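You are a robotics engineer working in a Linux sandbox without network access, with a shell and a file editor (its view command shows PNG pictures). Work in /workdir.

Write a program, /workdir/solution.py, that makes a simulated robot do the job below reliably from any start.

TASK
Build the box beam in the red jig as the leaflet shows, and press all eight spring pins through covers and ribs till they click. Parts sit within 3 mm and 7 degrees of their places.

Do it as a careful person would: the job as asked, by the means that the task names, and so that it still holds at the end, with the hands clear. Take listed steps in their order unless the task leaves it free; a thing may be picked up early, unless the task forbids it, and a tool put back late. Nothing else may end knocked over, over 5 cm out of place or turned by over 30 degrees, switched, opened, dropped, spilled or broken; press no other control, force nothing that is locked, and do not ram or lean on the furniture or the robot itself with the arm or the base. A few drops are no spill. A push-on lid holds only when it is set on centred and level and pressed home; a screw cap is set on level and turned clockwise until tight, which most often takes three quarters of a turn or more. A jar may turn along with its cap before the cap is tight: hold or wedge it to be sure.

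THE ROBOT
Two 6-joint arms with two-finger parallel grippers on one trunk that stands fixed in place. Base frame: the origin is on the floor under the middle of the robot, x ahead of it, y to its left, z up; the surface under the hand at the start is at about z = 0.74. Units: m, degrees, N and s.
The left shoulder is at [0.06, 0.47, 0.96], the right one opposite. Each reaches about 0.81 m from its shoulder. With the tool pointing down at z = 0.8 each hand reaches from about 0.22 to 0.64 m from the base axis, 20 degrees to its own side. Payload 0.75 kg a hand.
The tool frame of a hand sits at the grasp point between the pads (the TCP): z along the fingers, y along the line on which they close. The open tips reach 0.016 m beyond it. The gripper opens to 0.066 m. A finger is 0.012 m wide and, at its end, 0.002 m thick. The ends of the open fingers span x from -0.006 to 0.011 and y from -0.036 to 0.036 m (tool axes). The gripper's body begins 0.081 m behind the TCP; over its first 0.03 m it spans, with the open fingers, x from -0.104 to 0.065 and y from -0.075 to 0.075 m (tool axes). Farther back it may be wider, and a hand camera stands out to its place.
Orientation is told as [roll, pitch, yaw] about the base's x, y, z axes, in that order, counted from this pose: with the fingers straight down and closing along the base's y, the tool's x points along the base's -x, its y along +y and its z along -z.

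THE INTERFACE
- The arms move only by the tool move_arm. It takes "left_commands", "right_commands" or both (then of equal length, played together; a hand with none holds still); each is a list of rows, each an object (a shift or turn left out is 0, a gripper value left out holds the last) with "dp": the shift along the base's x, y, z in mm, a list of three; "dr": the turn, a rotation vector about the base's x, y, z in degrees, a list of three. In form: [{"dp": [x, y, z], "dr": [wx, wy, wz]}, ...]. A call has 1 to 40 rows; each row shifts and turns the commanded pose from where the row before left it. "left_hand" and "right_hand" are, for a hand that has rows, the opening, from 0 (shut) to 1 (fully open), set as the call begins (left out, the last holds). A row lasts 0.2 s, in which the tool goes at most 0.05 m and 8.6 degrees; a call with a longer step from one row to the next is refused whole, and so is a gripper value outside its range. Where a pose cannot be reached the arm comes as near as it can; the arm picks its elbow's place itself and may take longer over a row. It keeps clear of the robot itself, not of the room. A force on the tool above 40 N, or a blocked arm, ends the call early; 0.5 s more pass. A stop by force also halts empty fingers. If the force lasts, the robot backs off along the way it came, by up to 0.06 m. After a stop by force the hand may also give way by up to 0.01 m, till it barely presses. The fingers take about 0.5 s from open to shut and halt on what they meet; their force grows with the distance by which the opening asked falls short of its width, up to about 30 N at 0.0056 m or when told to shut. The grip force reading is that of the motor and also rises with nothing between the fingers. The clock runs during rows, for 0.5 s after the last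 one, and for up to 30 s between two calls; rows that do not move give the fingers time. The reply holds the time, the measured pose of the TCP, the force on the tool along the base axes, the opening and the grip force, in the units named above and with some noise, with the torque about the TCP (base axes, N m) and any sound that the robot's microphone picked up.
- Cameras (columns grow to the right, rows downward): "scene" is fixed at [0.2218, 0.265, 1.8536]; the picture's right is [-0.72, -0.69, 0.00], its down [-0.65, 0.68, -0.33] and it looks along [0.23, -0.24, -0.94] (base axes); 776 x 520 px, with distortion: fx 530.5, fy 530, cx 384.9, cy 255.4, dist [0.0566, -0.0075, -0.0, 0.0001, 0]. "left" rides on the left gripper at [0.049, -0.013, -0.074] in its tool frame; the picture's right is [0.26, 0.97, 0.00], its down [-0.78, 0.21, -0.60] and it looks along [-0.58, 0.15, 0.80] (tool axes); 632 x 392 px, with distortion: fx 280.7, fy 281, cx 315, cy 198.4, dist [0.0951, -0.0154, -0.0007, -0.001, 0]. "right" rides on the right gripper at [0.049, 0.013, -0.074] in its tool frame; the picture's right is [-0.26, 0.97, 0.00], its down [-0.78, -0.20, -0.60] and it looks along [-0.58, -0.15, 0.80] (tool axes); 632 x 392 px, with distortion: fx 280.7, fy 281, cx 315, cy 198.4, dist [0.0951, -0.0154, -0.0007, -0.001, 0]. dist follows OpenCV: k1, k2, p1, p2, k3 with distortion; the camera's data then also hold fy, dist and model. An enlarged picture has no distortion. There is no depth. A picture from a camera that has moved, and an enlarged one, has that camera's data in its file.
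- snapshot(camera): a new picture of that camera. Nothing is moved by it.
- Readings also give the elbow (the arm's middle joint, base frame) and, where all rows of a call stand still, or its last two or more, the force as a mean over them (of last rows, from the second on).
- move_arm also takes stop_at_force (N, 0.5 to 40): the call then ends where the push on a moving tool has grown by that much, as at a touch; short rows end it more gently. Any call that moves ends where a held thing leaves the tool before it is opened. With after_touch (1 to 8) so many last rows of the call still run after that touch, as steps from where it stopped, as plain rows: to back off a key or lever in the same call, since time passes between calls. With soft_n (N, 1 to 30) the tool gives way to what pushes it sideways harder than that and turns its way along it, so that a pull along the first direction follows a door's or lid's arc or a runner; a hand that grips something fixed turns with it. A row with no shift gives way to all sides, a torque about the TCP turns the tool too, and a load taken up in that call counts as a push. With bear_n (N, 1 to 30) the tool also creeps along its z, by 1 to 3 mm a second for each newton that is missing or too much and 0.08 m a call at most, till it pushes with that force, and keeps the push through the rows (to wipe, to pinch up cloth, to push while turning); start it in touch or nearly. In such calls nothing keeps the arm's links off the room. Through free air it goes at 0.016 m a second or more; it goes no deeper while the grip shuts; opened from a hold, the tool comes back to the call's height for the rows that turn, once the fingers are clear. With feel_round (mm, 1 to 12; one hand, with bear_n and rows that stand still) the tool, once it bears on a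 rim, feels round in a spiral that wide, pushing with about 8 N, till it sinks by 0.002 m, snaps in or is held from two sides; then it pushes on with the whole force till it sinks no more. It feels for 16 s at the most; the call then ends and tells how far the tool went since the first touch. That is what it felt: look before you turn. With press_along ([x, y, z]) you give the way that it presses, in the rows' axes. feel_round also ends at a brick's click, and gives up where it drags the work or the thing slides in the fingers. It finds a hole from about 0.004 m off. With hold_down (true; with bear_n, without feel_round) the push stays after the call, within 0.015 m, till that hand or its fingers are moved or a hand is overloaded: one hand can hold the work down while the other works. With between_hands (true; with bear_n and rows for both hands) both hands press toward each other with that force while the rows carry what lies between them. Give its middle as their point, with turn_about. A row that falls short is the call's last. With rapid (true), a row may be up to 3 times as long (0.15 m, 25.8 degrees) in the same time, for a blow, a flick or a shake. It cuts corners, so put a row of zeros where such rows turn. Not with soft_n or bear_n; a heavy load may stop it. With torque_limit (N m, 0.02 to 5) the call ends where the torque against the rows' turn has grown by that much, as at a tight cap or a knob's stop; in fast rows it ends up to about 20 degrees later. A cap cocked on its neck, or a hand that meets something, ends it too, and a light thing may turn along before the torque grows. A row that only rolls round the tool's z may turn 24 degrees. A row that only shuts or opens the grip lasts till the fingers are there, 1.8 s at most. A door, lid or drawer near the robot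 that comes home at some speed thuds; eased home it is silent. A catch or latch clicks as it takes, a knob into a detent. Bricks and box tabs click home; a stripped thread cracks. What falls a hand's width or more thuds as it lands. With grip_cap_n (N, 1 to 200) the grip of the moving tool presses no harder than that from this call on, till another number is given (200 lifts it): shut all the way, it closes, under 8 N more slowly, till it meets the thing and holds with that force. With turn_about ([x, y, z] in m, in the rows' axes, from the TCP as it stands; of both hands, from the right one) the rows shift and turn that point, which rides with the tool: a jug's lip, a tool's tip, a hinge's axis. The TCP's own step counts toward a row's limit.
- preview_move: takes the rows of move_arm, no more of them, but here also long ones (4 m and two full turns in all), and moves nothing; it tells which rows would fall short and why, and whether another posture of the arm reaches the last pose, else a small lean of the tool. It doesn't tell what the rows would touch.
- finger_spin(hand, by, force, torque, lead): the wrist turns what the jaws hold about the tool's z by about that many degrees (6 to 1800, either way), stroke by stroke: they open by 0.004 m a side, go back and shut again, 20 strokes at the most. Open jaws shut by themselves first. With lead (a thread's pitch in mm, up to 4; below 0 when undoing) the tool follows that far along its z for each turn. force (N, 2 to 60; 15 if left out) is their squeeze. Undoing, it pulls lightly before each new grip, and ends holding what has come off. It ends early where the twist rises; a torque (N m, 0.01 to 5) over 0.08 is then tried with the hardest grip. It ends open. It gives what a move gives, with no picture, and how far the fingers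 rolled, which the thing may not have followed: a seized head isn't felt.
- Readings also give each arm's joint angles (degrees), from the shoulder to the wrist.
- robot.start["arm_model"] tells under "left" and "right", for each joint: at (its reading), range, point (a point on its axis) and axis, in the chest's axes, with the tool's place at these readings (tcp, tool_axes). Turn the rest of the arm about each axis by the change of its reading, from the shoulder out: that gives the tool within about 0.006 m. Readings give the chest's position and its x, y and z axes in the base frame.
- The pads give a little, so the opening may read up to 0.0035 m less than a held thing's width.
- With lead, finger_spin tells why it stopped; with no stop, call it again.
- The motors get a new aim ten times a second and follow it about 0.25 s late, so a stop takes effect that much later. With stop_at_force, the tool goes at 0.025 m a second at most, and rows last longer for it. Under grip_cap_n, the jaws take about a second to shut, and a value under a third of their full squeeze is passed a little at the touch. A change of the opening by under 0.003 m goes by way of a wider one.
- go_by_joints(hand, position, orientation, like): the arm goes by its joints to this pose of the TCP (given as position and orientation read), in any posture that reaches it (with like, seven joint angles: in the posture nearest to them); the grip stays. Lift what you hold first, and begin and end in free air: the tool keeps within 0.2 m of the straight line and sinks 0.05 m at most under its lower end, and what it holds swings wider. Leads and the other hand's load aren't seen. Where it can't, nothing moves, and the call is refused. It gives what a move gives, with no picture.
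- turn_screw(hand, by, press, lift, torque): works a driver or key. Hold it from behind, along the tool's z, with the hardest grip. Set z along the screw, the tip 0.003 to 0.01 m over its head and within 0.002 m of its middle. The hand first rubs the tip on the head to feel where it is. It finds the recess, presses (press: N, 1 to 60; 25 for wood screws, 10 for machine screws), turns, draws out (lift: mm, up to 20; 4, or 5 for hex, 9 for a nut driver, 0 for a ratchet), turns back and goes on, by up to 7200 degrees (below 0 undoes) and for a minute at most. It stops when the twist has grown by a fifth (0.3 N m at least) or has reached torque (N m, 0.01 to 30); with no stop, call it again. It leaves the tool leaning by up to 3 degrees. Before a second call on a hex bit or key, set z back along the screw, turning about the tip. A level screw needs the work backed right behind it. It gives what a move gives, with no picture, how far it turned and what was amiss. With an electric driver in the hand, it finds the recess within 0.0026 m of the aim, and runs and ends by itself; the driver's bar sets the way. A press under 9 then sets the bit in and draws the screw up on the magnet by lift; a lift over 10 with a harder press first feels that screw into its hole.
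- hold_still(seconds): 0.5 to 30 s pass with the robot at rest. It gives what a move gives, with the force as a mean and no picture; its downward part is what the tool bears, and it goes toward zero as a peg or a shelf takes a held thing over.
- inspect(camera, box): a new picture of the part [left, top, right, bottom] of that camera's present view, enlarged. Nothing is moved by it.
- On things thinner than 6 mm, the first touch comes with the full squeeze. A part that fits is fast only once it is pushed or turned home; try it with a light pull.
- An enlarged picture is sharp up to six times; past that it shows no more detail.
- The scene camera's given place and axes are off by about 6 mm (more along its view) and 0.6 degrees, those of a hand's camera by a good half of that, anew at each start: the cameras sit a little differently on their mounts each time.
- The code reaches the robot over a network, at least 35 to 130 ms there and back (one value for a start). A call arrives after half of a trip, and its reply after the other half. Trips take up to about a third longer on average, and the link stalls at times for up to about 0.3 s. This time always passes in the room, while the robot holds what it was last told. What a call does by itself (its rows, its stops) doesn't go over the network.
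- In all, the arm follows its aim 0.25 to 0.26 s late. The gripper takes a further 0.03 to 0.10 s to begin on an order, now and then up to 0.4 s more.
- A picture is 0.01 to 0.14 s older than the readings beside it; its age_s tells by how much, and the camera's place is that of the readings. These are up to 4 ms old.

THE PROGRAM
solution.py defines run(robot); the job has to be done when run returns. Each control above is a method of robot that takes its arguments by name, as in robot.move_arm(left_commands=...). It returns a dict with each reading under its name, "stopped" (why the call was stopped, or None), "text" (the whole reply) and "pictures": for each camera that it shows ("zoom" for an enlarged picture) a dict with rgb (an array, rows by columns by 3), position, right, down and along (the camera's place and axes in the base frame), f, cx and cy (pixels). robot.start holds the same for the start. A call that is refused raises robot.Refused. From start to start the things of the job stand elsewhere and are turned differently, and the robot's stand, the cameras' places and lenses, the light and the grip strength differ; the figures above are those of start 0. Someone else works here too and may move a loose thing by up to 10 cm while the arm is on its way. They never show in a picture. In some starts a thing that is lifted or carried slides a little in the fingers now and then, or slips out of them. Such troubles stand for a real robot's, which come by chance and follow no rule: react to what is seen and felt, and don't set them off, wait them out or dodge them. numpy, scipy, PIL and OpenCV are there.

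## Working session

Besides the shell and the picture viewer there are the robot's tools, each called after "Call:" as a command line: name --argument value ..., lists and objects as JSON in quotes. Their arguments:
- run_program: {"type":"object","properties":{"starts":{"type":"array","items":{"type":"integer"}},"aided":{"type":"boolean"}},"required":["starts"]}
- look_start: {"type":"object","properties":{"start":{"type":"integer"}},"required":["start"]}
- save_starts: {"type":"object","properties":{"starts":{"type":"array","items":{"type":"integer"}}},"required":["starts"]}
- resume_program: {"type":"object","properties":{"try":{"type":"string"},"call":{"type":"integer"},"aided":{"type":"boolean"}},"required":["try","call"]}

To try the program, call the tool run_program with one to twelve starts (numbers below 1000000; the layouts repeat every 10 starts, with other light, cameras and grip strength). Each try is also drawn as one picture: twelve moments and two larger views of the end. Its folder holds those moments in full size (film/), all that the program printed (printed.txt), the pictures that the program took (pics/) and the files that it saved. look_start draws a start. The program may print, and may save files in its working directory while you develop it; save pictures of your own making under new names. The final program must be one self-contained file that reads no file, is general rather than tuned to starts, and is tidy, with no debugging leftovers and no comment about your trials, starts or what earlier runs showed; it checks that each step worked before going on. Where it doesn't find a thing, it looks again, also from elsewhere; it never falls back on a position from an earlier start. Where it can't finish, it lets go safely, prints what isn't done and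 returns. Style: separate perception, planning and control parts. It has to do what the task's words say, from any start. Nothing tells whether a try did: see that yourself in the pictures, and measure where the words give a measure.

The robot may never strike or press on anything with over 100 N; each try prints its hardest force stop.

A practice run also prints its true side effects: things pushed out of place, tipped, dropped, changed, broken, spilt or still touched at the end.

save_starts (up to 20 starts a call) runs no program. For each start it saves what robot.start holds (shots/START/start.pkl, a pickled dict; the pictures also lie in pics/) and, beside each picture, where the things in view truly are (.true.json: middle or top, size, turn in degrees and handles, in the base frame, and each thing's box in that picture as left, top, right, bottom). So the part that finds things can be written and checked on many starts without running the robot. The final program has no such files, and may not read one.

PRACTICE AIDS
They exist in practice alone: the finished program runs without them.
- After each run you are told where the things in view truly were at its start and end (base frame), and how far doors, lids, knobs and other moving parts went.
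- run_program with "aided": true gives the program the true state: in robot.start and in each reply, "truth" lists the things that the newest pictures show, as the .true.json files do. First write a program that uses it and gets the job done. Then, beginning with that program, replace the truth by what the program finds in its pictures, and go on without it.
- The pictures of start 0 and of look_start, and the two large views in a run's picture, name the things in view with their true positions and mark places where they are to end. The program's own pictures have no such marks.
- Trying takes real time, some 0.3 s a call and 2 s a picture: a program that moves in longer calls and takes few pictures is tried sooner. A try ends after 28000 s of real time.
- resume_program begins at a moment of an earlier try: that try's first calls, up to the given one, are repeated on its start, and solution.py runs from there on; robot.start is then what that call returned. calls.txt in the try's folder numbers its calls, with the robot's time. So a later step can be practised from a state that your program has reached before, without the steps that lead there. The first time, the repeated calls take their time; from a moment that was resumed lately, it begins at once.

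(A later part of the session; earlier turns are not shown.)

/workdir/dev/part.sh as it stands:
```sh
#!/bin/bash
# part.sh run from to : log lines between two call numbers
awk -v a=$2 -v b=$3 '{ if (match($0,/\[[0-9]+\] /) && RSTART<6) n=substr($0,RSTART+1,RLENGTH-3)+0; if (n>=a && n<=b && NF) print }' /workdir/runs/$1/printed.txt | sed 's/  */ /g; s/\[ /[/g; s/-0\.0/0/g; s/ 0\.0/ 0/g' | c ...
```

```bash
cd /workdir && grep SURVEY runs/036_start10/printed.txt | head -3 | sed 's/baf[^]]*]//g; s/cov[^]]*]//g; s/  */ /g'; head -3 runs/036_start10/printed.txt | sed 's/  */ /g'; ls runs/036_start10 | head -8; ls runs/036_start10/pics | sed -n '40,60p' | tr '\n' ' '; sed -n '56,78p' runs/036_start10/calls.txt | tr '\n' ';'; grep -n "SURVEY\|^jig\|^lea" runs/036_start16/printed.txt | head -2 | sed 's/  */ /g'; cat dev/mont.py
```

```text
SURVEY cha[421 64 763] rib[339 298 759] rib[445 263 759] rib[503 556 759] rib[492 151 759] pin[ 418 -269 746] pin[331 207 746] pin[647 48 746] pin[ 373 -100 747] pin[ 639 -224 746] pin[ 605 -309 746] pin[ 482 -279 747] pin[477 43 746]
SURVEY cha[421 64 763] rib[339 298 759] rib[445 263 759] rib[504 556 759] rib[492 151 759] pin[ 418 -269 746] pin[331 207 746] pin[710 2 746] pin[ 373 -100 747] pin[ 638 -224 746] pin[ 605 -309 746] pin[ 482 -279 747] pin[477 43 746]
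SURVEY rib[437 248 749] pin[ 418 -269 746] pin[330 207 746] pin[710 2 746] pin[ 373 -100 747] pin[ 639 -224 746] pin[ 604 -309 746] pin[ 482 -279 747] pin[477 43 746]
lea[842 134 871] jig[558 110 751] pin[ 589 -170 748] rac[598 390 750] baf[598 350 779] baf[598 390 779] baf[598 430 779] cha[421 64 763] rib[339 298 759] rib[445 263 759] rib[503 556 759] rib[492 151 759] cov[ 472 -162 748] cov[ 356 -183 748] pin[ 418 -269 746] pin[330 207 746] pin[636 47 747] pin[ 373 -100 747] pin[ 639 -224 746] pin[ 604 -310 746] pin[ 482 -279 746] pin[477 43 746]
=== checkpoint call 50 (goal 0) t=143 cpu=11
PICK pin [636. 47. 747.] by left t47L o66.0 w45 sk36 cost 10.3 final False
calls.txt
ck_114.pkl
ck_138.pkl
ck_177.pkl
ck_218.pkl
ck_50.pkl
film
film.png
035_left.png 039_left.json 039_left.png 046_right.json 046_right.png 049_right.json 049_right.png 052_right.json 052_right.png 055_right.json 055_right.png 057_right.json 057_right.png 061_right.json 061_right.png 068_left.json 068_left.png 079_zoom.json 079_zoom.png 080_zoom.json 080_zoom.png 56 166.9 s move_arm;57 168.1 s move_arm;58 169.3 s move_arm;59 171.6 s move_arm;60 180.2 s move_arm;61 183.6 s move_arm;62 183.7 s inspect;63 183.8 s inspect;64 183.9 s inspect;65 184.0 s inspect;66 184.1 s inspect;67 184.2 s inspect;68 184.3 s inspect;69 184.4 s inspect;70 184.6 s inspect;71 184.7 s inspect;72 184.8 s inspect;73 184.9 s inspect;74 197.4 s move_arm;75 200.2 s move_arm;76 200.3 s snapshot;77 202.8 s move_arm;78 211.4 s move_arm;1:lea[774 9 869] jig[552 109 751] pin[ 578 -170 747] rac[595 389 751] baf[595 349 779] baf[595 389 779] baf[595 429 780] cha[418 97 763] rib[349 309 759] rib[453 293 759] rib[324 15 759] rib[714 334 759] cov[ 356 -208 748] cov[ 476 -268 748] pin[ 607 -322 746] pin[ 675 -289 746] pin[487 -91 746] pin[ 286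 -111 746] pin[ 455 -148 746] pin[ 382 -130 747] pin[623 50 746] pin[486 88 746]
11:SURVEY baf[595 349 779] baf[595 389 779] baf[595 429 780] cha[397 46 763] rib[349 309 759] rib[453 293 759] rib[324 15 759] rib[714 334 759] cov[ 356 -208 748] cov[ 476 -268 748] pin[ 607 -322 747] pin[ 675 -289 746] pin[487 -92 746] pin[ 286 -111 746] pin[ 455 -148 746] pin[ 383 -130 747] pin[623 50 746] pin[486 88 746]
import sys,cv2,numpy as np,os
def montage(ims,cols,out='/tmp/m.png',size=None,labels=None):
    size=size or (ims[0].shape[1],ims[0].shape[0])
    ims=[cv2.resize(i,size,interpolation=cv2.INTER_AREA) if (i.shape[1],i.shape[0])!=size else i.copy() for i in ims]
    if labels:
        for i,l in zip(ims,labels): cv2.putText(i,str(l),(4,14),0,0.45,(0,255,255),1,cv2.LINE_AA)
    while len(ims)%cols: ims.append(np.zeros_like(ims[0]))
    cv2.imwrite(out,np.vstack([np.hstack(ims[i:i+cols]) for i in range(0,len(ims),cols)]))
if __name__=='__main__':
    cols=int(sys.argv[1]); out=sys.argv[2]; fs=sys.argv[3:]
    montage([cv2.imread(f) for f in fs],cols,out,labels=[os.path.basename(f) for f in fs])
```

```bash
cd /workdir/runs/036_start10 && ls pics | grep png | tr '\n' ' ' | cut -c1-900; ls v0*.jpg | tr '\n' ' '; python3 ../../dev/mont.py 2 /tmp/m.png v053.jpg v076.jpg; python3 -c "
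import cv2; im=cv2.imread('/tmp/m.png'); cv2.imwrite('/tmp/m.png',cv2.resize(im,None,fx=0.6,fy=0.6,interpolation=cv2.INTER_AREA))"
```

```text
000_left.png 000_right.png 000_scene.png 009_zoom.png 010_zoom.png 011_zoom.png 012_zoom.png 013_zoom.png 014_zoom.png 015_zoom.png 016_zoom.png 017_zoom.png 018_zoom.png 019_zoom.png 020_zoom.png 023_left.png 025_left.png 028_left.png 032_left.png 035_left.png 039_left.png 046_right.png 049_right.png 052_right.png 055_right.png 057_right.png 061_right.png 068_left.png 079_zoom.png 080_zoom.png 081_zoom.png 082_zoom.png 083_zoom.png 084_zoom.png 085_zoom.png 086_zoom.png 087_zoom.png 088_zoom.png 089_zoom.png 090_zoom.png 094_left.png 099_zoom.png 100_zoom.png 101_zoom.png 102_zoom.png 103_zoom.png 104_zoom.png 105_zoom.png 106_zoom.png 107_zoom.png 108_zoom.png 109_zoom.png 110_zoom.png 114_left.png 120_left.png 123_left.png 127_left.png 133_left.png 136_left.png 138_left.png 145_left.png 148_left.png 153_left.png 160_left.png 163_left.png 165_left.png 171_left.png 174_left.png 178_left
v053.jpg v076.jpg v094.jpg 
```

View /tmp/m.png

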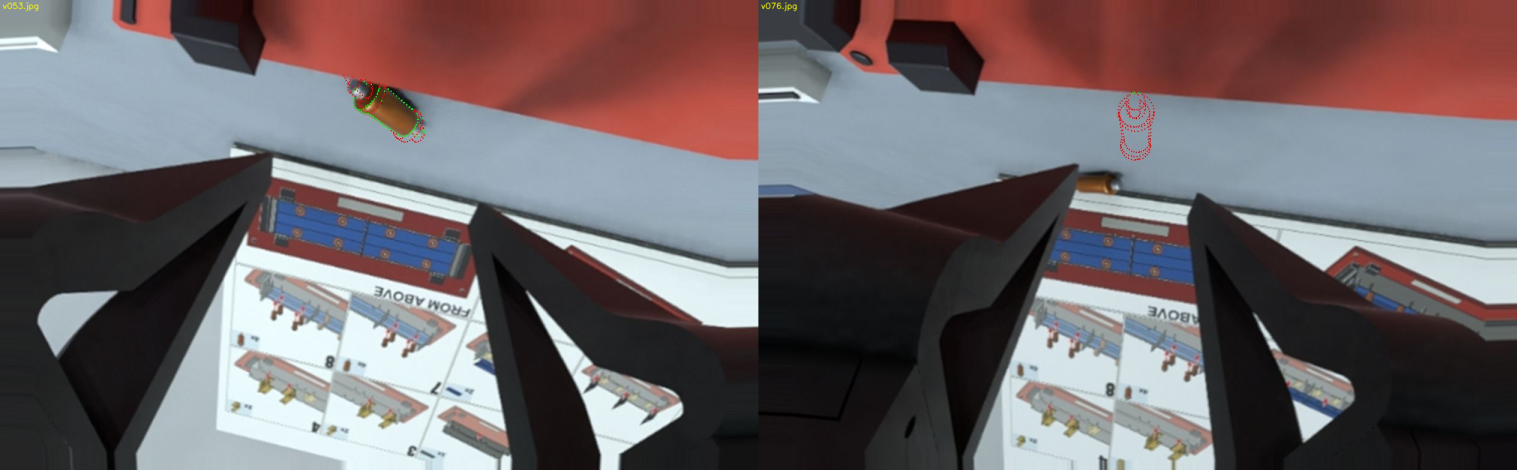

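```bash
cd /workdir && dev/part.sh 036_start11 412 416 400| grep -v glide | sed 's/baf[^]]*]//g'; dev/part.sh 036_start11 425 490 260 | grep -v 'glide\|seen_pl'; echo; dev/part.sh 036_start16 512 548 | grep -v 'glide\|seen_pl'
```

```text
 [415] recognise 03/0.02 n75 d [6.9 9.6 0 -0.3 0 -1.6]
 [415] recognise 03/0.02 n89 d [8.1 -0.1 0 0 0 6.1]
!! [415] the pin is not where it was
the pin is not where it was
SURVEY pin[280 -178 746] pin[450 -204 746] pin[329 -306 746] pin[333 -195 746] pin[401 -260 746] pin[322 -23 747] pin[526 -187 746] pin[438 -113 746]
PICK pin [333. -195. 746.] by left t44L o32 w12 sk0 cost 3.6 final True
 [428] recognise 0.49/0.44 n93 d [-3.0 4.0 -0.6 -0.3 0 -0.6]
 [428] recognise 0.26/0.20 n89 d [-3.1 4.2 -0.4 0.1 0 2.0]
 [430] step h4 [1.1 -0.4 4.1] rot 0.2
 [431] step h0 [0.0 0 -0.3] rot 0.9
 [432] grip 0 -> 12.7 force 33.3
 [434] hold #1 0.41/0.35 0.54/0.53 d [0.7 -3.5 -3.5 5.1 0.4 0.3]
BUILD IN pin [94. -16.5 30.3] by left t37H bend 65
 [436] hold #1 0.50/0.46 0.62/0.56 d [-3.9 0.3 -1.8 0.8 6.8 -0.2]
BUILD IN pin [94. -16.5 30.3] by left t44H bend 52
 [439] hold #0 0.66/0.62 0.67/0.62 d [0.1 0.1 0 0.1 -0.1 0]
 [441] step h20 [1.7 -0.9 19.8] rot 0.5
 [442] step h16 [0.3 0.4 15.4] rot 0.4
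 [443] hold #1 0.62/0.58 0.68/0.65 d [-2.7 -8.8 -1.9 -12.1 3.7 0.2]
 [444] step h13 [-1.3 -1.3 13.4] rot 13.1
 [445] step h9 [-0.2 -1.3 9.6] rot 12.9
 [446] press 4 at [530.1 119.3 835.8] F [-9.1 3.7 4.8] w 12.7
 [447] press 8 at [530.2 119.3 835.7] F [-2.2 1.9 9.3] w 12.7
 [448] press 11 at [530.4 119.2 835.6] F [-9.3 4.0 12.1] w 12.7
 [449] press 14 at [531.1 118.9 835.3] F [-7.5 3.7 15.7] w 12.7
 [450] press 17 at [532.5 119.7 834.5] F [-0.9 2.0 19.4] w 12.7
 [451] press 20 at [538.6 131.9 827.1] F [-11.7 7.4 22.0] w 12.7
 [452] press 24 at [538.9 131.8 826.8] F [-11.5 6.9 31.4] w 12.7
 [453] press 0 at [538.6 131.1 827.1] F [6.0 -2.6 -1.9] w 12.7
 [454] grip 16 -> 15.6 force 0
 [458] look_at [524. 100. 803.] from [-85. 48. 140.]
 [458] set #2 09/0.03 0.14/0.06 0.18/0.17 d [7.2 13.6 -7.7 -30.2 16.6 -0.9]
 [460] look_at [524. 100. 803.] from [-61. 199. 99.]
 [460] set #1 08/0.03 0.14/0.05 0.15/0.04 d [1.4 3.8 -5.0 -8.5 3.1 -0.1]
!! [460] the pin is not seen in its place
the pin is not seen in its place
SURVEY pin[280 -178 746] pin[450 -204 746] pin[329 -307 746] pin[602 131 746] pin[401 -260 746] pin[323 -23 747] pin[526 -187 746] pin[438 -113 747]
PICK pin [329. -307. 746.] by right t22H o32 w12 sk0 cost 1.2 final False
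 [472] recognise 0.46/0.39 n90 d [-3.3 2.2 -0.2 0 0.1 -4.2] TRUE[1.3 -4.7 0.3]
 [472] recognise 0.36/0.22 n91 d [-2.0 0 -0.1 0.1 -0.1 -1.7] TRUE[6.2 -1.6 0.3]
 [474] step h4 [0.6 -0.5 4.1] rot 0.6
 [475] step h0 [1.1 -0.3 0.6] rot 0.2
 [476] grip 0 -> 12.6 force 32.9
 [478] hold #0 0.53/0.49 0.56/0.54 d [-0.2 0.1 -0.1 0 0 -0.3] TRUE[1.1 -4.8 -0.3]
SET DOWN [334. -131. 745.] t23H
 [480] hold #0 0.40/0.36 0.43/0.40 0.42/0.40 d [0 0 0 0 0 -0.1] TRUE[2.6 -4.3 -0.6]
 [482] step h3 [0.5 0.3 3.0] rot 0.6
 [483] step h-1 [0.3 0.2 -0.8] rot 0.7
 [484] grip 32 -> 31.9 force 0.1
PICK pin [341. -110. 746.] by left t40H o32 w12 sk0 cost 1.2 final True
 [490] recognise 0.51/0.45 n102 d [-0.6 0.9 -0.6 0.3 -0.1 -1.0] TRUE[1.6 -3.1 0]
 [490] recognise 0.33/0.26 n101 d [-0.5 2.2 -0.2 -0.1 0.1 2.3] TRUE[4.0 3.8 0.3]

 [513] step h20 [-0.5 0.1 19.0] rot 0.2
 [514] step h16 [-0.2 0.3 13.9] rot 0.5
 [515] hold #0 0.64/0.53 0.64/0.53 d [0.2 0.1 0 0 -0.1 0]
 [516] step h13 [0.4 0.5 12.3] rot 0.2
 [517] step h9 [1.3 -0.3 10.8] rot 0.4
 [518] press 4 at [559.7 141.7 834.5] F [-2.6 3.0 4.3] w 12.8
 [519] press 8 at [558.4 141.5 832.2] F [-4.7 5.0 6.3] w 12.8
 [520] press 11 at [557.5 141.5 829.9] F [-0.2 -1.1 9.8] w 12.8
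 [521] press 14 at [557.2 141.1 828.8] F [-0.3 -0.9 15.0] w 12.7
 [522] press 17 at [556.9 141.4 824.0] F [-1.9 2.9 17.3] w 12.8
 [523] press 20 at [557.0 141.3 821.2] F [-5.7 4.7 25.2] w 12.8
 [524] press 0 at [556.9 140.4 822.5] F [-4.6 4.2 0.3] w 12.8
 [525] grip 16 -> 15.6 force 0
 [529] look_at [569. 143. 803.] from [-70. 161. 150.]
 [529] set #1 0.35/0.26 0.48/0.46 0.51/0.47 d [0.4 -0.5 3.3 1.7 1.4 -0.3]
 [531] look_at [569. 143. 803.] from [35. 70. 215.]
 [531] set #1 0.36/0.27 0.50/0.49 0.53/0.48 d [0.3 -0.2 3.5 2.2 1.2 -0.2]
!! [531] the pin isn't home
the pin isn't home
SURVEY pin[675 -289 746] pin[487 -92 746] pin[286 -111 746] pin[382 -130 747] pin[623 50 746] pin[486 88 746]
PRESS HOME [0.3 -0.2 3.5 0.9 2.6 -84.2]
 [545] step h18 [-0.8 1.1 17.9] rot 0.7
 [546] step h14 [0.9 0.2 14.2] rot 0.7
 [547] step h9 [-0.2 0.6 8.0] rot 0.7
 [548] step h5 [0.8 0 4.7] rot 0.3
```

```bash
cd /workdir && dev/part.sh 036_start16 762 815 200 | grep -v 'glide\|seen_pl' | head -36; echo; dev/part.sh 036_start18 318 352 | grep -v 'glide\|seen_pl'; dev/part.sh 036_start18 500 512 | grep -v 'glide\|seen_pl'
```

```text
 [762] move_arm: heard: snap
 [762] press 14 at [559.6 77.4 823.7] F [0.5 -1.5 10.6] w 12.7
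 [763] press 0 at [559.7 77.1 823.6] F [3.0 -5.1 -2.7] w 12.6
 [764] grip 32 -> 31.7 force 0.1
=== checkpoint call 765 (goal 16) t=1741 cpu=102
PICK pin [486. 88. 746.] by left t47L o66.0 w45 sk-12 cost 3.9 final False
 [767] recognise 0.51/0.39 n95 d [0.5 0.2 0.2 -0.1 0 0.5] TRUE[-3.2 -0.6 0.3]
 [767] recognise 0.36/0.18 n95 d [4.0 0.4 0.7 1.5 0.1 -8.6] TRUE[-4.8 4.7 0.6]
 [769] step h4 [-0.3 -0.4 3.6] rot 0.2
 [770] step h0 [0.2 -1.9 0.2] rot 0.7
 [771] grip 0 -> 32.0 force 31.6
 [772] grip 66.0 -> 65.5 force 0
!! [772] the fingers shut to 32 mm on the pin
the fingers shut to 32 mm on the pin
SURVEY pin[623 50 746] pin[487 79 746]
PICK pin [487. 79. 746.] by left t34H o19 w12 sk0 cost 4.8 final True
 [784] recognise 0.50/0.41 n61 d [0.7 0 -0.1 0 0 0.5] TRUE[-3.8 -0.5 0.4]
 [784] recognise 0.40/0.28 n60 d [-1.5 -0.4 0 -0.1 0 4.6] TRUE[-6.4 5.4 0.5]
PICK pin [487. 78. 746.] by left t52L o66.0 w45 sk-24 cost 4.8 final False
 [787] recognise 0.50/0.38 n110 d [0.7 -0.1 0.1 -0.3 -0.1 0.9] TRUE[-3.3 -0.8 0.4]
 [787] recognise 0.36/0.13 n104 d [-1.7 -1.7 -0.3 0.5 0.1 -4.8] TRUE[-9.5 2.7 0]
 [789] step h4 [-0.4 1.0 4.3] rot 0.4
 [790] step h0 [0.4 -0.3 0.1] rot 0.4
 [791] grip 0 -> 31.7 force 32.8
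 [792] grip 66.0 -> 65.6 force 0.1
!! [792] the fingers shut to 32 mm on the pin
the fingers shut to 32 mm on the pin
SURVEY pin[623 50 746] pin[485 73 748]
PICK pin [485. 73. 748.] by left t40H o19 w12 sk0 cost 4.3 final True
 [804] recognise 0.52/0.48 n59 d [2.1 0.7 1.9 -4.1 -1.7 2.2] TRUE[-3.8 0.8 2.2]
 [804] recognise 0.38/0.26 n66 d [-0.4 -0.7 -0.1 -0.1 0 4.2] TRUE[-6.5 5.8 0.5]
PICK pin [486. 73. 748.] by left t45L o19 w12 sk0 cost 6.4 final True
 [807] recognise 0.52/0.48 n81 d [0.9 -1.2 -3.5 5.1 2.4 0] TRUE[-2.9 -0.2 0.9]
 [807] recognise 0.34/0.32 n72 d [-1.4 -0.9 0.3 0.9 0.5 3.3] TRUE[-5.7 4.3 0.4]
 [809] step h4 [-0.5 -0.9 4.2] rot 0.3
 [810] step h0 [-0.3 -0.7 0.7] rot 0.4

 [319] look_across 0.80/0.75 n304 d [2.1 -1.6 0.6 0 -1.5 -0.2] TRUE[1.5 -1.2 1.0]
 [321] step h51 [-0.1 0.3 53.5] rot 0.9
 [322] step h47 [-1.0 -0.1 46.5] rot 1.1
 [323] hold #0 0.63/0.56 0.65/0.60 d [0 0 -0.1 0 0 0] TRUE[0.4 -1.7 -1.0]
 [324] step h36 [0.2 -1.1 38.8] rot 0.4
 [325] step h19 [0.4 0.7 19.5] rot 0.4
 [326] step h8 [0.8 -2.1 13.6] rot 0.8
!! [326] the baffle is held up, 14 mm short
the baffle is held up, 14 mm short
 [328] hold #0 0.66/0.58 0.67/0.58 d [0.0 0 0 0 0 0] TRUE[-0.1 -1.5 -1.3]
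BUILD IN baffle [0. 0. 2.] by left t43H bend 37
 [330] hold #0 0.64/0.56 0.65/0.60 d [0.0 0 0 0.1 0 -0.1] TRUE[0.2 -1.1 -0.7]
 [334] look_across 0.76/0.72 n306 d [1.5 -1.9 0.7 0 -1.5 -0.1] TRUE[1.3 -1.5 -2.1]
 [336] step h51 [-0.9 0.5 50.9] rot 0.3
 [337] step h47 [0.6 0 47.8] rot 0.3
 [338] hold #0 0.65/0.54 0.64/0.53 d [0 0 -0.1 0 0 0] TRUE[0.5 -1.7 -0.7]
 [339] step h36 [0.2 -0.7 36.1] rot 0.4
 [340] step h19 [0.6 -0.6 18.3] rot 0.4
 [341] step h8 [1.4 -1.3 13.4] rot 0.7
!! [341] the baffle is held up, 13 mm short
the baffle is held up, 13 mm short
 [343] hold #0 0.67/0.57 0.67/0.58 d [-0.1 -0.1 -0.1 -0.1 0.1 0] TRUE[0.2 -1.0 -0.8]
BUILD IN baffle [0. 0. 2.] by left t43H bend 37
 [345] hold #0 0.65/0.57 0.65/0.59 d [0 0 0 0 0 0] TRUE[-0.1 -1.7 -1.0]
 [349] look_across 0.75/0.72 n305 d [1.3 -2.0 1.0 0 -1.2 -0.1] TRUE[0.8 -1.8 -2.4]
 [351] step h51 [0 0.6 48.1] rot 0.5
 [352] step h47 [0.2 0.2 49.2] rot 0.7
 [500] step h4 [1.9 1.0 5.1] rot 1.4
 [501] step h2 [2.4 0.4 4.6] rot 0.7
 [502] grip 35 -> 34.7 force 0.1
 [506] look_at [556. 72. 798.] from [-121. 37. 159.]
 [506] set #1 0.43/0.38 0.69/0.61 d [1.6 -0.5 1.9 -1.1 -8.5 -0.2] TRUE[0.9 -2.4 -0.7]
 [508] look_at [556. 72. 798.] from [-166. -18. 63.]
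 [508] set #1 0.61/0.57 0.70/0.56 d [1.2 -0.3 2.4 -0.4 -8.3 0.3] TRUE[0.6 -2.4 -0.2]
!! [508] the cover isn't home
the cover isn't home
SURVEY cov[443 -239 748] pin[656 -127 746] pin[392 174 746] pin[646 -301 746] pin[593 -424 746] pin[438 -356 747] pin[333 -282 746] pin[497 72 753] pin[516 -161 753]
PICK cover [556. 72. 801.] by left t43H o27 w15 sk0 cost 0.3 final True
```

```bash
cd /workdir && for s in 11 16 18; do echo -n "$s: "; awk '/BUILD IN pin/{t=$(NF-2)} /press 4 /{p++} /heard: snap/{s=1} /press [0-9]+ /{ if(s){printf "%s/%dp/%sN ", t, p, $3; s=0; p=0} }' runs/036_start$s/printed.txt; echo; done; dev/part.sh 036_start16 548 560 | grep -v glide;  dev/part.sh 036_start18 872 880 | grep -v 'glide\|seen'; grep -h "hold #[12]" runs/036_start1[068]/printed.txt | sed 's/  */ /g; s/TRUE.*//' | awk '{n=NF; a=$(n-5); gsub(/\[/,"",a); r=$n; gsub(/\]/,"",r); m=sqrt(a^2+$(n-4)^2+$(n-3)^2+$(n-2)^2+$(n-1)^2+r^2); if (m>4.5) print}' | cut -c1-120
```

```text
11: t48L/2p/14N t53L/1p/14N t47L/1p/14N t53L/1p/14N t48L/1p/14N t47L/1p/14N t48L/1p/14N t47L/1p/14N 
16: t48L/1p/14N t47L/1p/11N t48L/1p/14N t52L/1p/14N t47L/1p/14N t48L/4p/14N t48H/1p/14N 
18: t46L/1p/14N t50L/2p/11N t56L/1p/14N t47L/1p/14N t48L/1p/14N t47L/2p/14N t48L/1p/14N t64H/1p/14N 
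 [548] step h5 [0.8 0 4.7] rot 0.3
 [549] grip 0 -> 5.3 force 33.5
 [550] press 8 at [568.4 145.5 838.2] F [-10.6 6.1 7.8] w 5.4
 [551] move_arm: heard: snap
 [551] press 11 at [568.0 146.3 835.0] F [8.5 -5.9 13.5] w 5.4
 [552] press 0 at [567.8 146.4 835.4] F [-5.6 2.4 -1.8] w 5.4
 [553] grip 21 -> 20.4 force 0.1
=== checkpoint call 554 (goal 12) t=1263 cpu=74
PICK pin [382. -130. 747.] by right t12H o32 w12 sk0 cost 0.3 final False
 [559] recognise 0.39/0.29 n96 d [-0.2 -2.6 -0.3 0.1 -0.1 1.6]
 [559] recognise 0.31/0.17 n94 d [0.0 -3.0 0 0.2 -0.2 -3.3]
 [873] recognise 0.53/0.46 n88 d [0.6 0.8 -0.6 0.3 0.3 1.1]
 [873] recognise 0.41/0.32 n91 d [2.5 3.6 0 0.1 0 -9.2]
 [875] step h4 [1.2 2.0 5.0] rot 0.6
 [876] step h0 [2.8 -0.7 2.0] rot 0.2
 [877] grip 0 -> 10.8 force 20.9
 [878] grip 66.0 -> 65.7 force 0.2
!! [878] the fingers shut to 11 mm on the pin
the fingers shut to 11 mm on the pin
SURVEY pin[649 -303 746]
PICK pin [649. -303. 746.] by right t22L o32 w12 sk0 cost 0.5 final False
 [490] hold #1 0.36/0.27 0.46/0.41 0.49/0.44 d [-0.7 1.4 -4.9 1.6 4.6 1.6]
 [508] hold #1 0.29/0.20 0.52/0.44 0.54/0.44 d [2.1 3.3 -0.9 0.1 0.7 4.5]
 [565] hold #1 0.39/0.33 0.48/0.44 0.52/0.45 d [1.2 0.0 -3.2 2.6 -1.9 1.4]
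 [813] hold #1 0.32/0.28 0.45/0.43 0.45/0.43 d [-0.0 -1.1 -2.4 4.1 2.1 -1.1] 
 [59] hold #2 0.26/0.19 0.52/0.46 0.61/0.55 d [7.5 -0.0 -5.0 -0.9 5.4 -1.7] 
 [159] hold #1 0.63/0.58 0.67/0.63 d [1.1 2.8 -1.5 3.1 -2.2 0.3] 
 [606] hold #1 0.34/0.30 0.46/0.39 0.49/0.37 d [0.3 1.8 -2.8 -1.0 2.3 2.4] 
 [636] hold #1 0.43/0.37 0.52/0.45 0.53/0.45 d [-0.6 -0.9 -3.6 3.4 0.6 -1.5]
 [737] hold #1 0.39/0.30 0.58/0.50 d [1.4 -1.0 4.3 4.2 0.5 -1.7] 
 [788] hold #1 0.18/0.15 0.36/0.32 0.36/0.32 d [0.1 0.7 5.2 1.3 -3.3 0.6] 
```

```bash
cd /workdir && wc -l src/*.py && cat src/a_geometry.py src/b_shapes.py
```

```text
   212 src/a_geometry.py
   169 src/b_shapes.py
   285 src/c1_fitting.py
   160 src/c2_survey.py
   190 src/d_kinematics.py
   526 src/e_planning.py
   242 src/f_arm.py
   239 src/g_cell.py
   288 src/h_skills.py
   148 src/i_job.py
  2459 total
"""Builds the box beam in the red jig: channel, ribs, baffles, covers and spring pins.

Lengths are millimetres and angles degrees unless a name says otherwise. A pose is a 4 x 4 matrix.
The file has four parts: geometry, perception, planning and control; the job itself comes last.
"""
import functools
import itertools
import re

import cv2
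import numpy as np
from scipy.spatial import ConvexHull
from scipy.spatial.transform import Rotation

cv2.setNumThreads(1)

# ======================================================================================
# GEOMETRY: poses and the shapes of the things
# ======================================================================================

X, Y, Z = np.eye(3)
TABLE = 740.0
POINTING_DOWN = np.diag([-1.0, 1.0, -1.0])


def unit(v):
    return np.asarray(v, float) / max(np.linalg.norm(v), 1e-12)


def turn(vector):
    """Rotation matrix of a rotation vector in degrees."""
    return cv2.Rodrigues(np.radians(np.asarray(vector, float)))[0]


def turn_of(rotation):
    return Rotation.from_matrix(rotation[:3, :3]).as_rotvec(degrees=True)


def pose(place=(0, 0, 0), rotation=None):
    out = np.eye(4)
    out[:3, 3] = place
    if rotation is not None:
        out[:3, :3] = rotation
    return out


def level_pose(place, yaw):
    return pose(place, turn(yaw * Z))


def inverse(a):
    return pose(-a[:3, :3].T @ a[:3, 3], a[:3, :3].T)


def carry(a, points):
    return np.asarray(points, float) @ a[:3, :3].T + a[:3, 3]


def shifted(a, by):
    return pose(a[:3, 3] + by, a[:3, :3])


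def nudged(a, step):
    """Pose a, shifted by step[:3] and turned about its own origin by step[3:], both in outer axes."""
    return pose(a[:3, 3] + step[:3], turn(step[3:]) @ a[:3, :3])


def gap(a, b):
    """The step that nudges pose a onto pose b."""
    return np.r_[b[:3, 3] - a[:3, 3], turn_of(b[:3, :3] @ a[:3, :3].T)]


def yaw_of(a):
    return np.degrees(np.arctan2(a[1, 0], a[0, 0]))


def angle_between(u, v):
    return np.degrees(np.arccos(np.clip(unit(u) @ unit(v), -1, 1)))


class Shape:
    """A rigid thing: the edges that a camera can see, and convex solids that hide and collide."""

    def __init__(self):
        self.edges = np.zeros((0, 2, 3))
        self.solids = []
        self._planes = self._ridges = None

    @staticmethod
    def lift(outline, axis, at):
        return np.insert(np.asarray(outline, float), axis, at, axis=1)

    def line(self, points, closed=False):
        points = np.asarray(points, float)
        pairs = np.stack([points, np.roll(points, -1, 0)], 1)
        self.edges = np.concatenate([self.edges, pairs if closed else pairs[:-1]])

    def solid(self, outline, axis, low, high):
        self.solids.append(np.vstack([self.lift(outline, axis, low), self.lift(outline, axis, high)]))

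    def prism(self, outline, axis, low, high, convex=True):
        """The outline, drawn in the two other axes, pulled along the given axis."""
        near, far = self.lift(outline, axis, low), self.lift(outline, axis, high)
        self.line(near, True)
        self.line(far, True)
        self.edges = np.concatenate([self.edges, np.stack([near, far], 1)])
        if convex:
            self.solid(outline, axis, low, high)

    def ring(self, middle, radius, axis, at):
        angles = np.arange(16) * np.pi / 8
        self.line(self.lift(np.asarray(middle) + radius * np.c_[np.cos(angles), np.sin(angles)], axis, at), True)

    def planes(self):
        """For each solid the planes of its faces, padded to one length: (solids, faces, 4)."""
        if self._planes is None:
            faces = [np.unique(ConvexHull(s).equations.round(5), axis=0) for s in self.solids]
            most = max(len(f) for f in faces)
            self._planes = np.array([np.vstack([f, f[:1].repeat(most - len(f), 0)]) for f in faces], np.float32)
        return self._planes

    def corners(self):
        return np.vstack(self.solids)

    def ridges(self):
        """Points along the edges of the solids."""
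        if self._ridges is None:
            points = []
            for solid in self.solids:
                hull = ConvexHull(solid)
                for face, others, plane in zip(hull.simplices, hull.neighbors, hull.equations):
                    for k in np.flatnonzero(hull.equations[others, :3] @ plane[:3] < 0.999):
                        a, b = solid[np.sort(np.delete(face, k))]
                        length = np.linalg.norm(b - a)
                        points.append(np.linspace(a, b, int(length / (2.5 if length < 190 else 6)) + 2))
            points = np.vstack(points)
            self._ridges = points[np.unique(np.rint(points / 1.2), axis=0, return_index=True)[1]]
        return self._ridges

    def edges_from(self, eye):
        return self.edges

    def heights(self, at, places):
        """How high the solids reach over places on the table, given the shape's pose."""
        planes = self.planes().astype(float)
        normals = planes[..., :3] @ at[:3, :3].T
        level = normals[..., :2] @ (places - at[:2, 3]).T + planes[..., 3:]
        crossing = -level / np.where(np.abs(normals[..., 2:]) < 1e-4, 1e-4, normals[..., 2:])
        tops = np.where(normals[..., 2:] > -1e-4, crossing, np.inf).min(1)
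        bottoms = np.where(normals[..., 2:] <= -1e-4, crossing, -np.inf).max(1)
        return np.where(tops > bottoms, tops + at[2, 3], TABLE).max(0)

    def hides(self, points, eye, margin):
        """Which points lie behind the solids, grown by margin, as seen from eye (all in own axes)."""
        planes = self.planes()
        at_point = planes[..., :3] @ points.T.astype(np.float32) + (planes[..., 3:] - np.float32(margin))
        at_eye = planes[..., :3] @ eye.astype(np.float32)[:, None] + (planes[..., 3:] - np.float32(margin))
        slope = at_point - at_eye
        crossing = at_point / np.where(np.abs(slope) < 1e-6, np.float32(-1e-6), slope)
        enter = np.where(slope >= 1e-6, crossing, 0).max(1)
        leave = np.where(slope < 1e-6, crossing, 1).min(1)
        return (np.maximum(enter, 0) < np.minimum(leave, 1)).any(0)


class TurnedShape(Shape):
    """A thing turned about its z axis from a profile of (height, radius); its outline moves with the eye."""

    def __init__(self, profile, rims):
        super().__init__()
        self.profile = np.array(profile, float)
        angles = np.arange(12) * np.pi / 6
        circle = np.c_[np.cos(angles), np.sin(angles)]
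        for low, high in zip(self.profile, self.profile[1:]):
            if high[0] > low[0]:
                self.solids.append(np.vstack([self.lift(circle * r, 2, z) for z, r in (low, high)]))
        for height, radius in self.profile[list(rims)]:
            self.ring((0, 0), radius, 2, height)

    def edges_from(self, eye):
        reach, bearing = np.hypot(eye[0], eye[1]), np.arctan2(eye[1], eye[0])
        sides = []
        for (z0, r0), (z1, r1) in zip(self.profile, self.profile[1:]):
            if z1 > z0:
                cosine = (r0 + (r1 - r0) / (z1 - z0) * (eye[2] - z0)) / max(reach, 1e-6)
                for sign in (1, -1):
                    a = bearing + sign * np.arccos(np.clip(cosine, -1, 1))
                    sides.append([[r0 * np.cos(a), r0 * np.sin(a), z0], [r1 * np.cos(a), r1 * np.sin(a), z1]])
        return np.concatenate([self.edges, sides])


def joined(parts):
    """One shape made of several, each a (shape, pose)."""
    whole = Shape()
    whole.edges = np.concatenate([carry(at, shape.edges) for shape, at in parts])
    whole.solids = [carry(at, solid) for shape, at in parts for solid in shape.solids]
    return whole


def rectangle(u0, u1, v0, v1):
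    return [(u0, v0), (u1, v0), (u1, v1), (u0, v1)]


def mirrored(half):
    """A whole outline from its half with positive first coordinates."""
    return list(half) + [(-u, v) for u, v in reversed(half)]


def box_shape(low, high):
    shape = Shape()
    shape.prism(rectangle(low[0], high[0], low[1], high[1]), 2, low[2], high[2])
    return shape



RIB_NOTCHES, BAFFLE_NOTCHES = (-103, -25, 25, 103), (-128, 0, 128)
COVER_HOLES = [(x, y) for x in (-30, 30) for y in (-16.5, 16.5)]
RACK_SLOTS = [pose((x, 0, 6)) for x in (-40, 0, 40)]
CHANNEL_PLAY = np.array([0.6, 0.6, 0, 0, 0, 0.25])
PIN_SHOULDER, PIN_COLLAR, PIN_LENGTH = 12.8, 38.5, 45.0


def channel_shape():
    shape, crest = Shape(), [(-135, 46)]
    for n in sorted(RIB_NOTCHES + BAFFLE_NOTCHES):
        crest += [(n - 3.4, 46), (n - 1.4, 43), (n - 1.4, 31), (n + 1.4, 31), (n + 1.4, 43), (n + 3.4, 46)]
    crest += [(135, 46)]
    teeth = [(-135, 31), (-135, 43)] + crest + [(135, 43), (135, 31)]
    for side in (1, -1):
        for y, foot in ((27, 0), (25, 2)):
            shape.line(shape.lift([(-135, foot)] + crest + [(135, foot)], 1, side * y), True)
            shape.line([(side * 135, -y, foot), (side * 135, y, foot)])
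        for x, z in crest:
            shape.line([(x, side * 27, z), (x, side * 25, z)])
        shape.solid(rectangle(-135, 135, 0, 31), 1, side * 27, side * 25)
        for first in range(0, len(teeth), 6):
            shape.solid(teeth[first:first + 6], 1, side * 27, side * 25)
    shape.solid(rectangle(-135, 135, -27, 27), 2, 0, 2)
    return shape


def web_shape(back, front, height):
    """The plate with two ears that ribs and baffles have in common."""
    shape, lower = Shape(), [(22.5, 0), (24.6, 2.6), (24.6, 29.5)]
    shape.prism(mirrored(lower + [(30, 29.5), (30, height)]), 0, back, front, convex=False)
    shape.solid(mirrored(lower), 0, back, front)
    shape.solid(rectangle(-30, 30, 29.5, height), 0, back, front)
    for x in (back, front):
        shape.ring((0, 18), 8.1, 0, x)
    return shape


def rib_shape():
    shape = web_shape(-9, -7, 38)
    shape.prism(rectangle(-7, 9, -24.55, 24.55), 2, 36, 38)
    shape.prism(rectangle(-7, 9, -22.5, 22.5), 2, 0, 1.6)
    for y in (-16.5, 16.5):
        shape.ring((1, y), 2.6, 2, 38)
    return shape


def baffle_shape():
    shape = web_shape(-1, 1, 66)
    for x in (-1, 1):
        shape.ring((0, 57), 3.35, 0, x)
    return shape


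def cover_shape():
    shape = Shape()
    shape.prism(mirrored([(5.5, 15), (5.5, 0), (24.5, 0), (24.5, 2), (7.5, 2), (7.5, 17)]), 0, -62.5, 62.5, convex=False)
    shape.solid(rectangle(-7.5, 7.5, 15, 17), 0, -62.5, 62.5)
    for side in (1, -1):
        shape.solid(rectangle(side * 5.5, side * 24.5, 0, 2), 0, -62.5, 62.5)
        shape.solid(rectangle(side * 5.5, side * 7.5, 0, 17), 0, -62.5, 62.5)
    for hole in COVER_HOLES:
        shape.ring(hole, 2.85, 2, 2)
    return shape


def pin_shape():
    return TurnedShape([(0, 0.7), (3.8, 2.1), (PIN_SHOULDER, 2.1), (PIN_SHOULDER, 6), (35.4, 6), (35.4, 7),
                        (PIN_COLLAR, 7), (PIN_COLLAR, 3.5), (PIN_LENGTH, 3.5)], rims=[0, 2, 3, 5, 6, 7, 8])


def jig_shape():
    shape = box_shape((-164.7, -54.75, 0.3), (164.7, 54.75, 9.1))
    shape.line(shape.lift(rectangle(-45.4, 45.4, 35.7, 50.2), 2, 10.1), True)
    for end in (1, -1):
        shape.prism([(end * x, z) for x, z in ((135.6, 10), (149, 10), (149, 22.25), (138.45, 22.25), (135.6, 17.4))],
                    1, -26.95, 26.95)
        for side in (1, -1):
            shape.prism([(side * y, z) for y, z in ((27.55, 10), (43, 10), (43, 22.25), (30.4, 22.25), (27.55, 17.4))],
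                        0, end * 105.1, end * 125)
            shape.ring((end * 155, side * 45), 3.5, 2, 10.2)
    return shape


def stand_shape(half_length, half_width, height, bolt, holes=()):
    """A plain block bolted to the table: the baffles' rack, or the pins' stand."""
    shape = box_shape((-half_length, -half_width, 0), (half_length, half_width, height))
    for signs in itertools.product((1, -1), repeat=2):
        shape.ring(np.multiply(signs, bolt), 3.4, 2, height + 0.5)
        for hole in holes:
            shape.ring(np.multiply(signs, hole), 2.6, 2, height)
    return shape


def fingers_shape(width):
    """The fingers as their own camera sees them, in the tool's frame."""
    shape, half = Shape(), width / 2 - 0.1
    for side in (1, -1):
        tip = np.array([(7.5, half, 16), (7.5, half + 1.5, 16), (-2.5, half + 1.5, 16), (-2.5, half, 16)]) * [1, side, 1]
        root = np.array([(18, half + 3.7, -34), (18.5, half + 20.6, -34),
                         (-19, half + 20.6, -34), (-19, half + 4.5, -34)]) * [1, side, 1]
        shape.line(tip, True)
        for a, b in zip(tip, root):
            shape.line([a, a + 0.8 * (b - a)])
        shape.solids.append(np.vstack([tip, root]))
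        shape.solids.append(np.vstack([root, [(x, side * (half + y), -64) for x in (-27, 27) for y in (5, 25)],
                                       [(27, side * (half + y), -45) for y in (5, 22)]]))
    return shape


def leaflet_shape():
    """The leaflet's stand, from the middle of its lower edge; it leans back along x."""
    shape = Shape()
    shape.line([(152, -211, 264), (0, -211, 0), (0, 211, 0), (152, 211, 264)])
    shape.solid([(0, 0), (152, 264), (190, 0)], 1, -211, 211)
    return shape


class Kind:
    """A sort of thing. Its rests are the ways it can lie on the table, its twins the turns that leave it alike.

    Its clarity is the least share of its edges that a picture of it shows.
    """

    def __init__(self, name, shape, colour, count=1, weight=0.0, rests=(np.eye(4),), two_fold=True):
        self.name, self.shape, self.colour, self.count, self.weight = name, shape, colour, count, weight
        self.twins = [np.eye(4)] + [level_pose((0, 0, 0), 180)] * two_fold
        self.rests = []
        for rest in rests:
            corners = carry(rest, shape.corners())
            self.rests.append(shifted(rest, -np.r_[(corners.min(0) + corners.max(0))[:2] / 2, corners[:, 2].min()]))
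        self.centre = (shape.corners().min(0) + shape.corners().max(0)) / 2
        self.clarity = 0.33 if isinstance(shape, TurnedShape) else 0.4

    def middle(self, at):
        return carry(at, self.centre)

    def tidy(self, at):
        """A pin looks alike however it is rolled; it is given the roll that keeps its y axis level."""
        if not isinstance(self.shape, TurnedShape) or abs(at[2, 2]) > 0.98:
            return at
        level = unit(np.cross(Z, at[:3, 2]))
        return pose(at[:3, 3], np.c_[np.cross(level, at[:3, 2]), level, at[:3, 2]])

    def agree(self, one, other):
        """Whether two poses are the same but for the play that a part has in its place."""
        corners = self.shape.corners() * ([0, 0, 1] if isinstance(self.shape, TurnedShape) else 1)
        return bool((np.abs(carry(one, corners) - carry(other, corners)) < [3.5, 3.5, 2.0]).all())

    def overlap(self, one, other):
        """Whether two poses are too near each other to belong to two things."""
        return np.linalg.norm(self.middle(one) - self.middle(other)) < 0.8 * np.ptp(self.shape.corners(), axis=0).min() + 1


def tipped(axis, *angles):
    return [pose(rotation=turn(angle * axis)) for angle in angles]


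JIG = Kind("jig", jig_shape(), "red", 1, two_fold=False)
LEAFLET = Kind("leaflet", leaflet_shape(), "white", 1, two_fold=False)
RACK = Kind("rack", stand_shape(65.2, 20.2, 21.3, (56, 12)), "plain", 1)
PIN_STAND = Kind("pin stand", stand_shape(78, 40.2, 16, (75, 37), [(18, 20), (54, 20)]), "white", 1)
CHANNEL = Kind("channel", channel_shape(), "plain", 1, 5.8)
RIB = Kind("rib", rib_shape(), "gold", 4, 0.5, tipped(Y, 0, -90, 90, 180), two_fold=False)
BAFFLE = Kind("baffle", baffle_shape(), "black", 3, 0.5, tipped(Y, 90))
FULL_RACK = Kind("full rack", joined([(RACK.shape, np.eye(4))] + [(BAFFLE.shape, slot) for slot in RACK_SLOTS]), "plain", 1)
COVER = Kind("cover", cover_shape(), "blue", 2, 1.5, tipped(X, 0, 180, 138.6))
PIN = Kind("pin", pin_shape(), "orange", 8, 0.2, tipped(Y, 87.5), two_fold=False)
```

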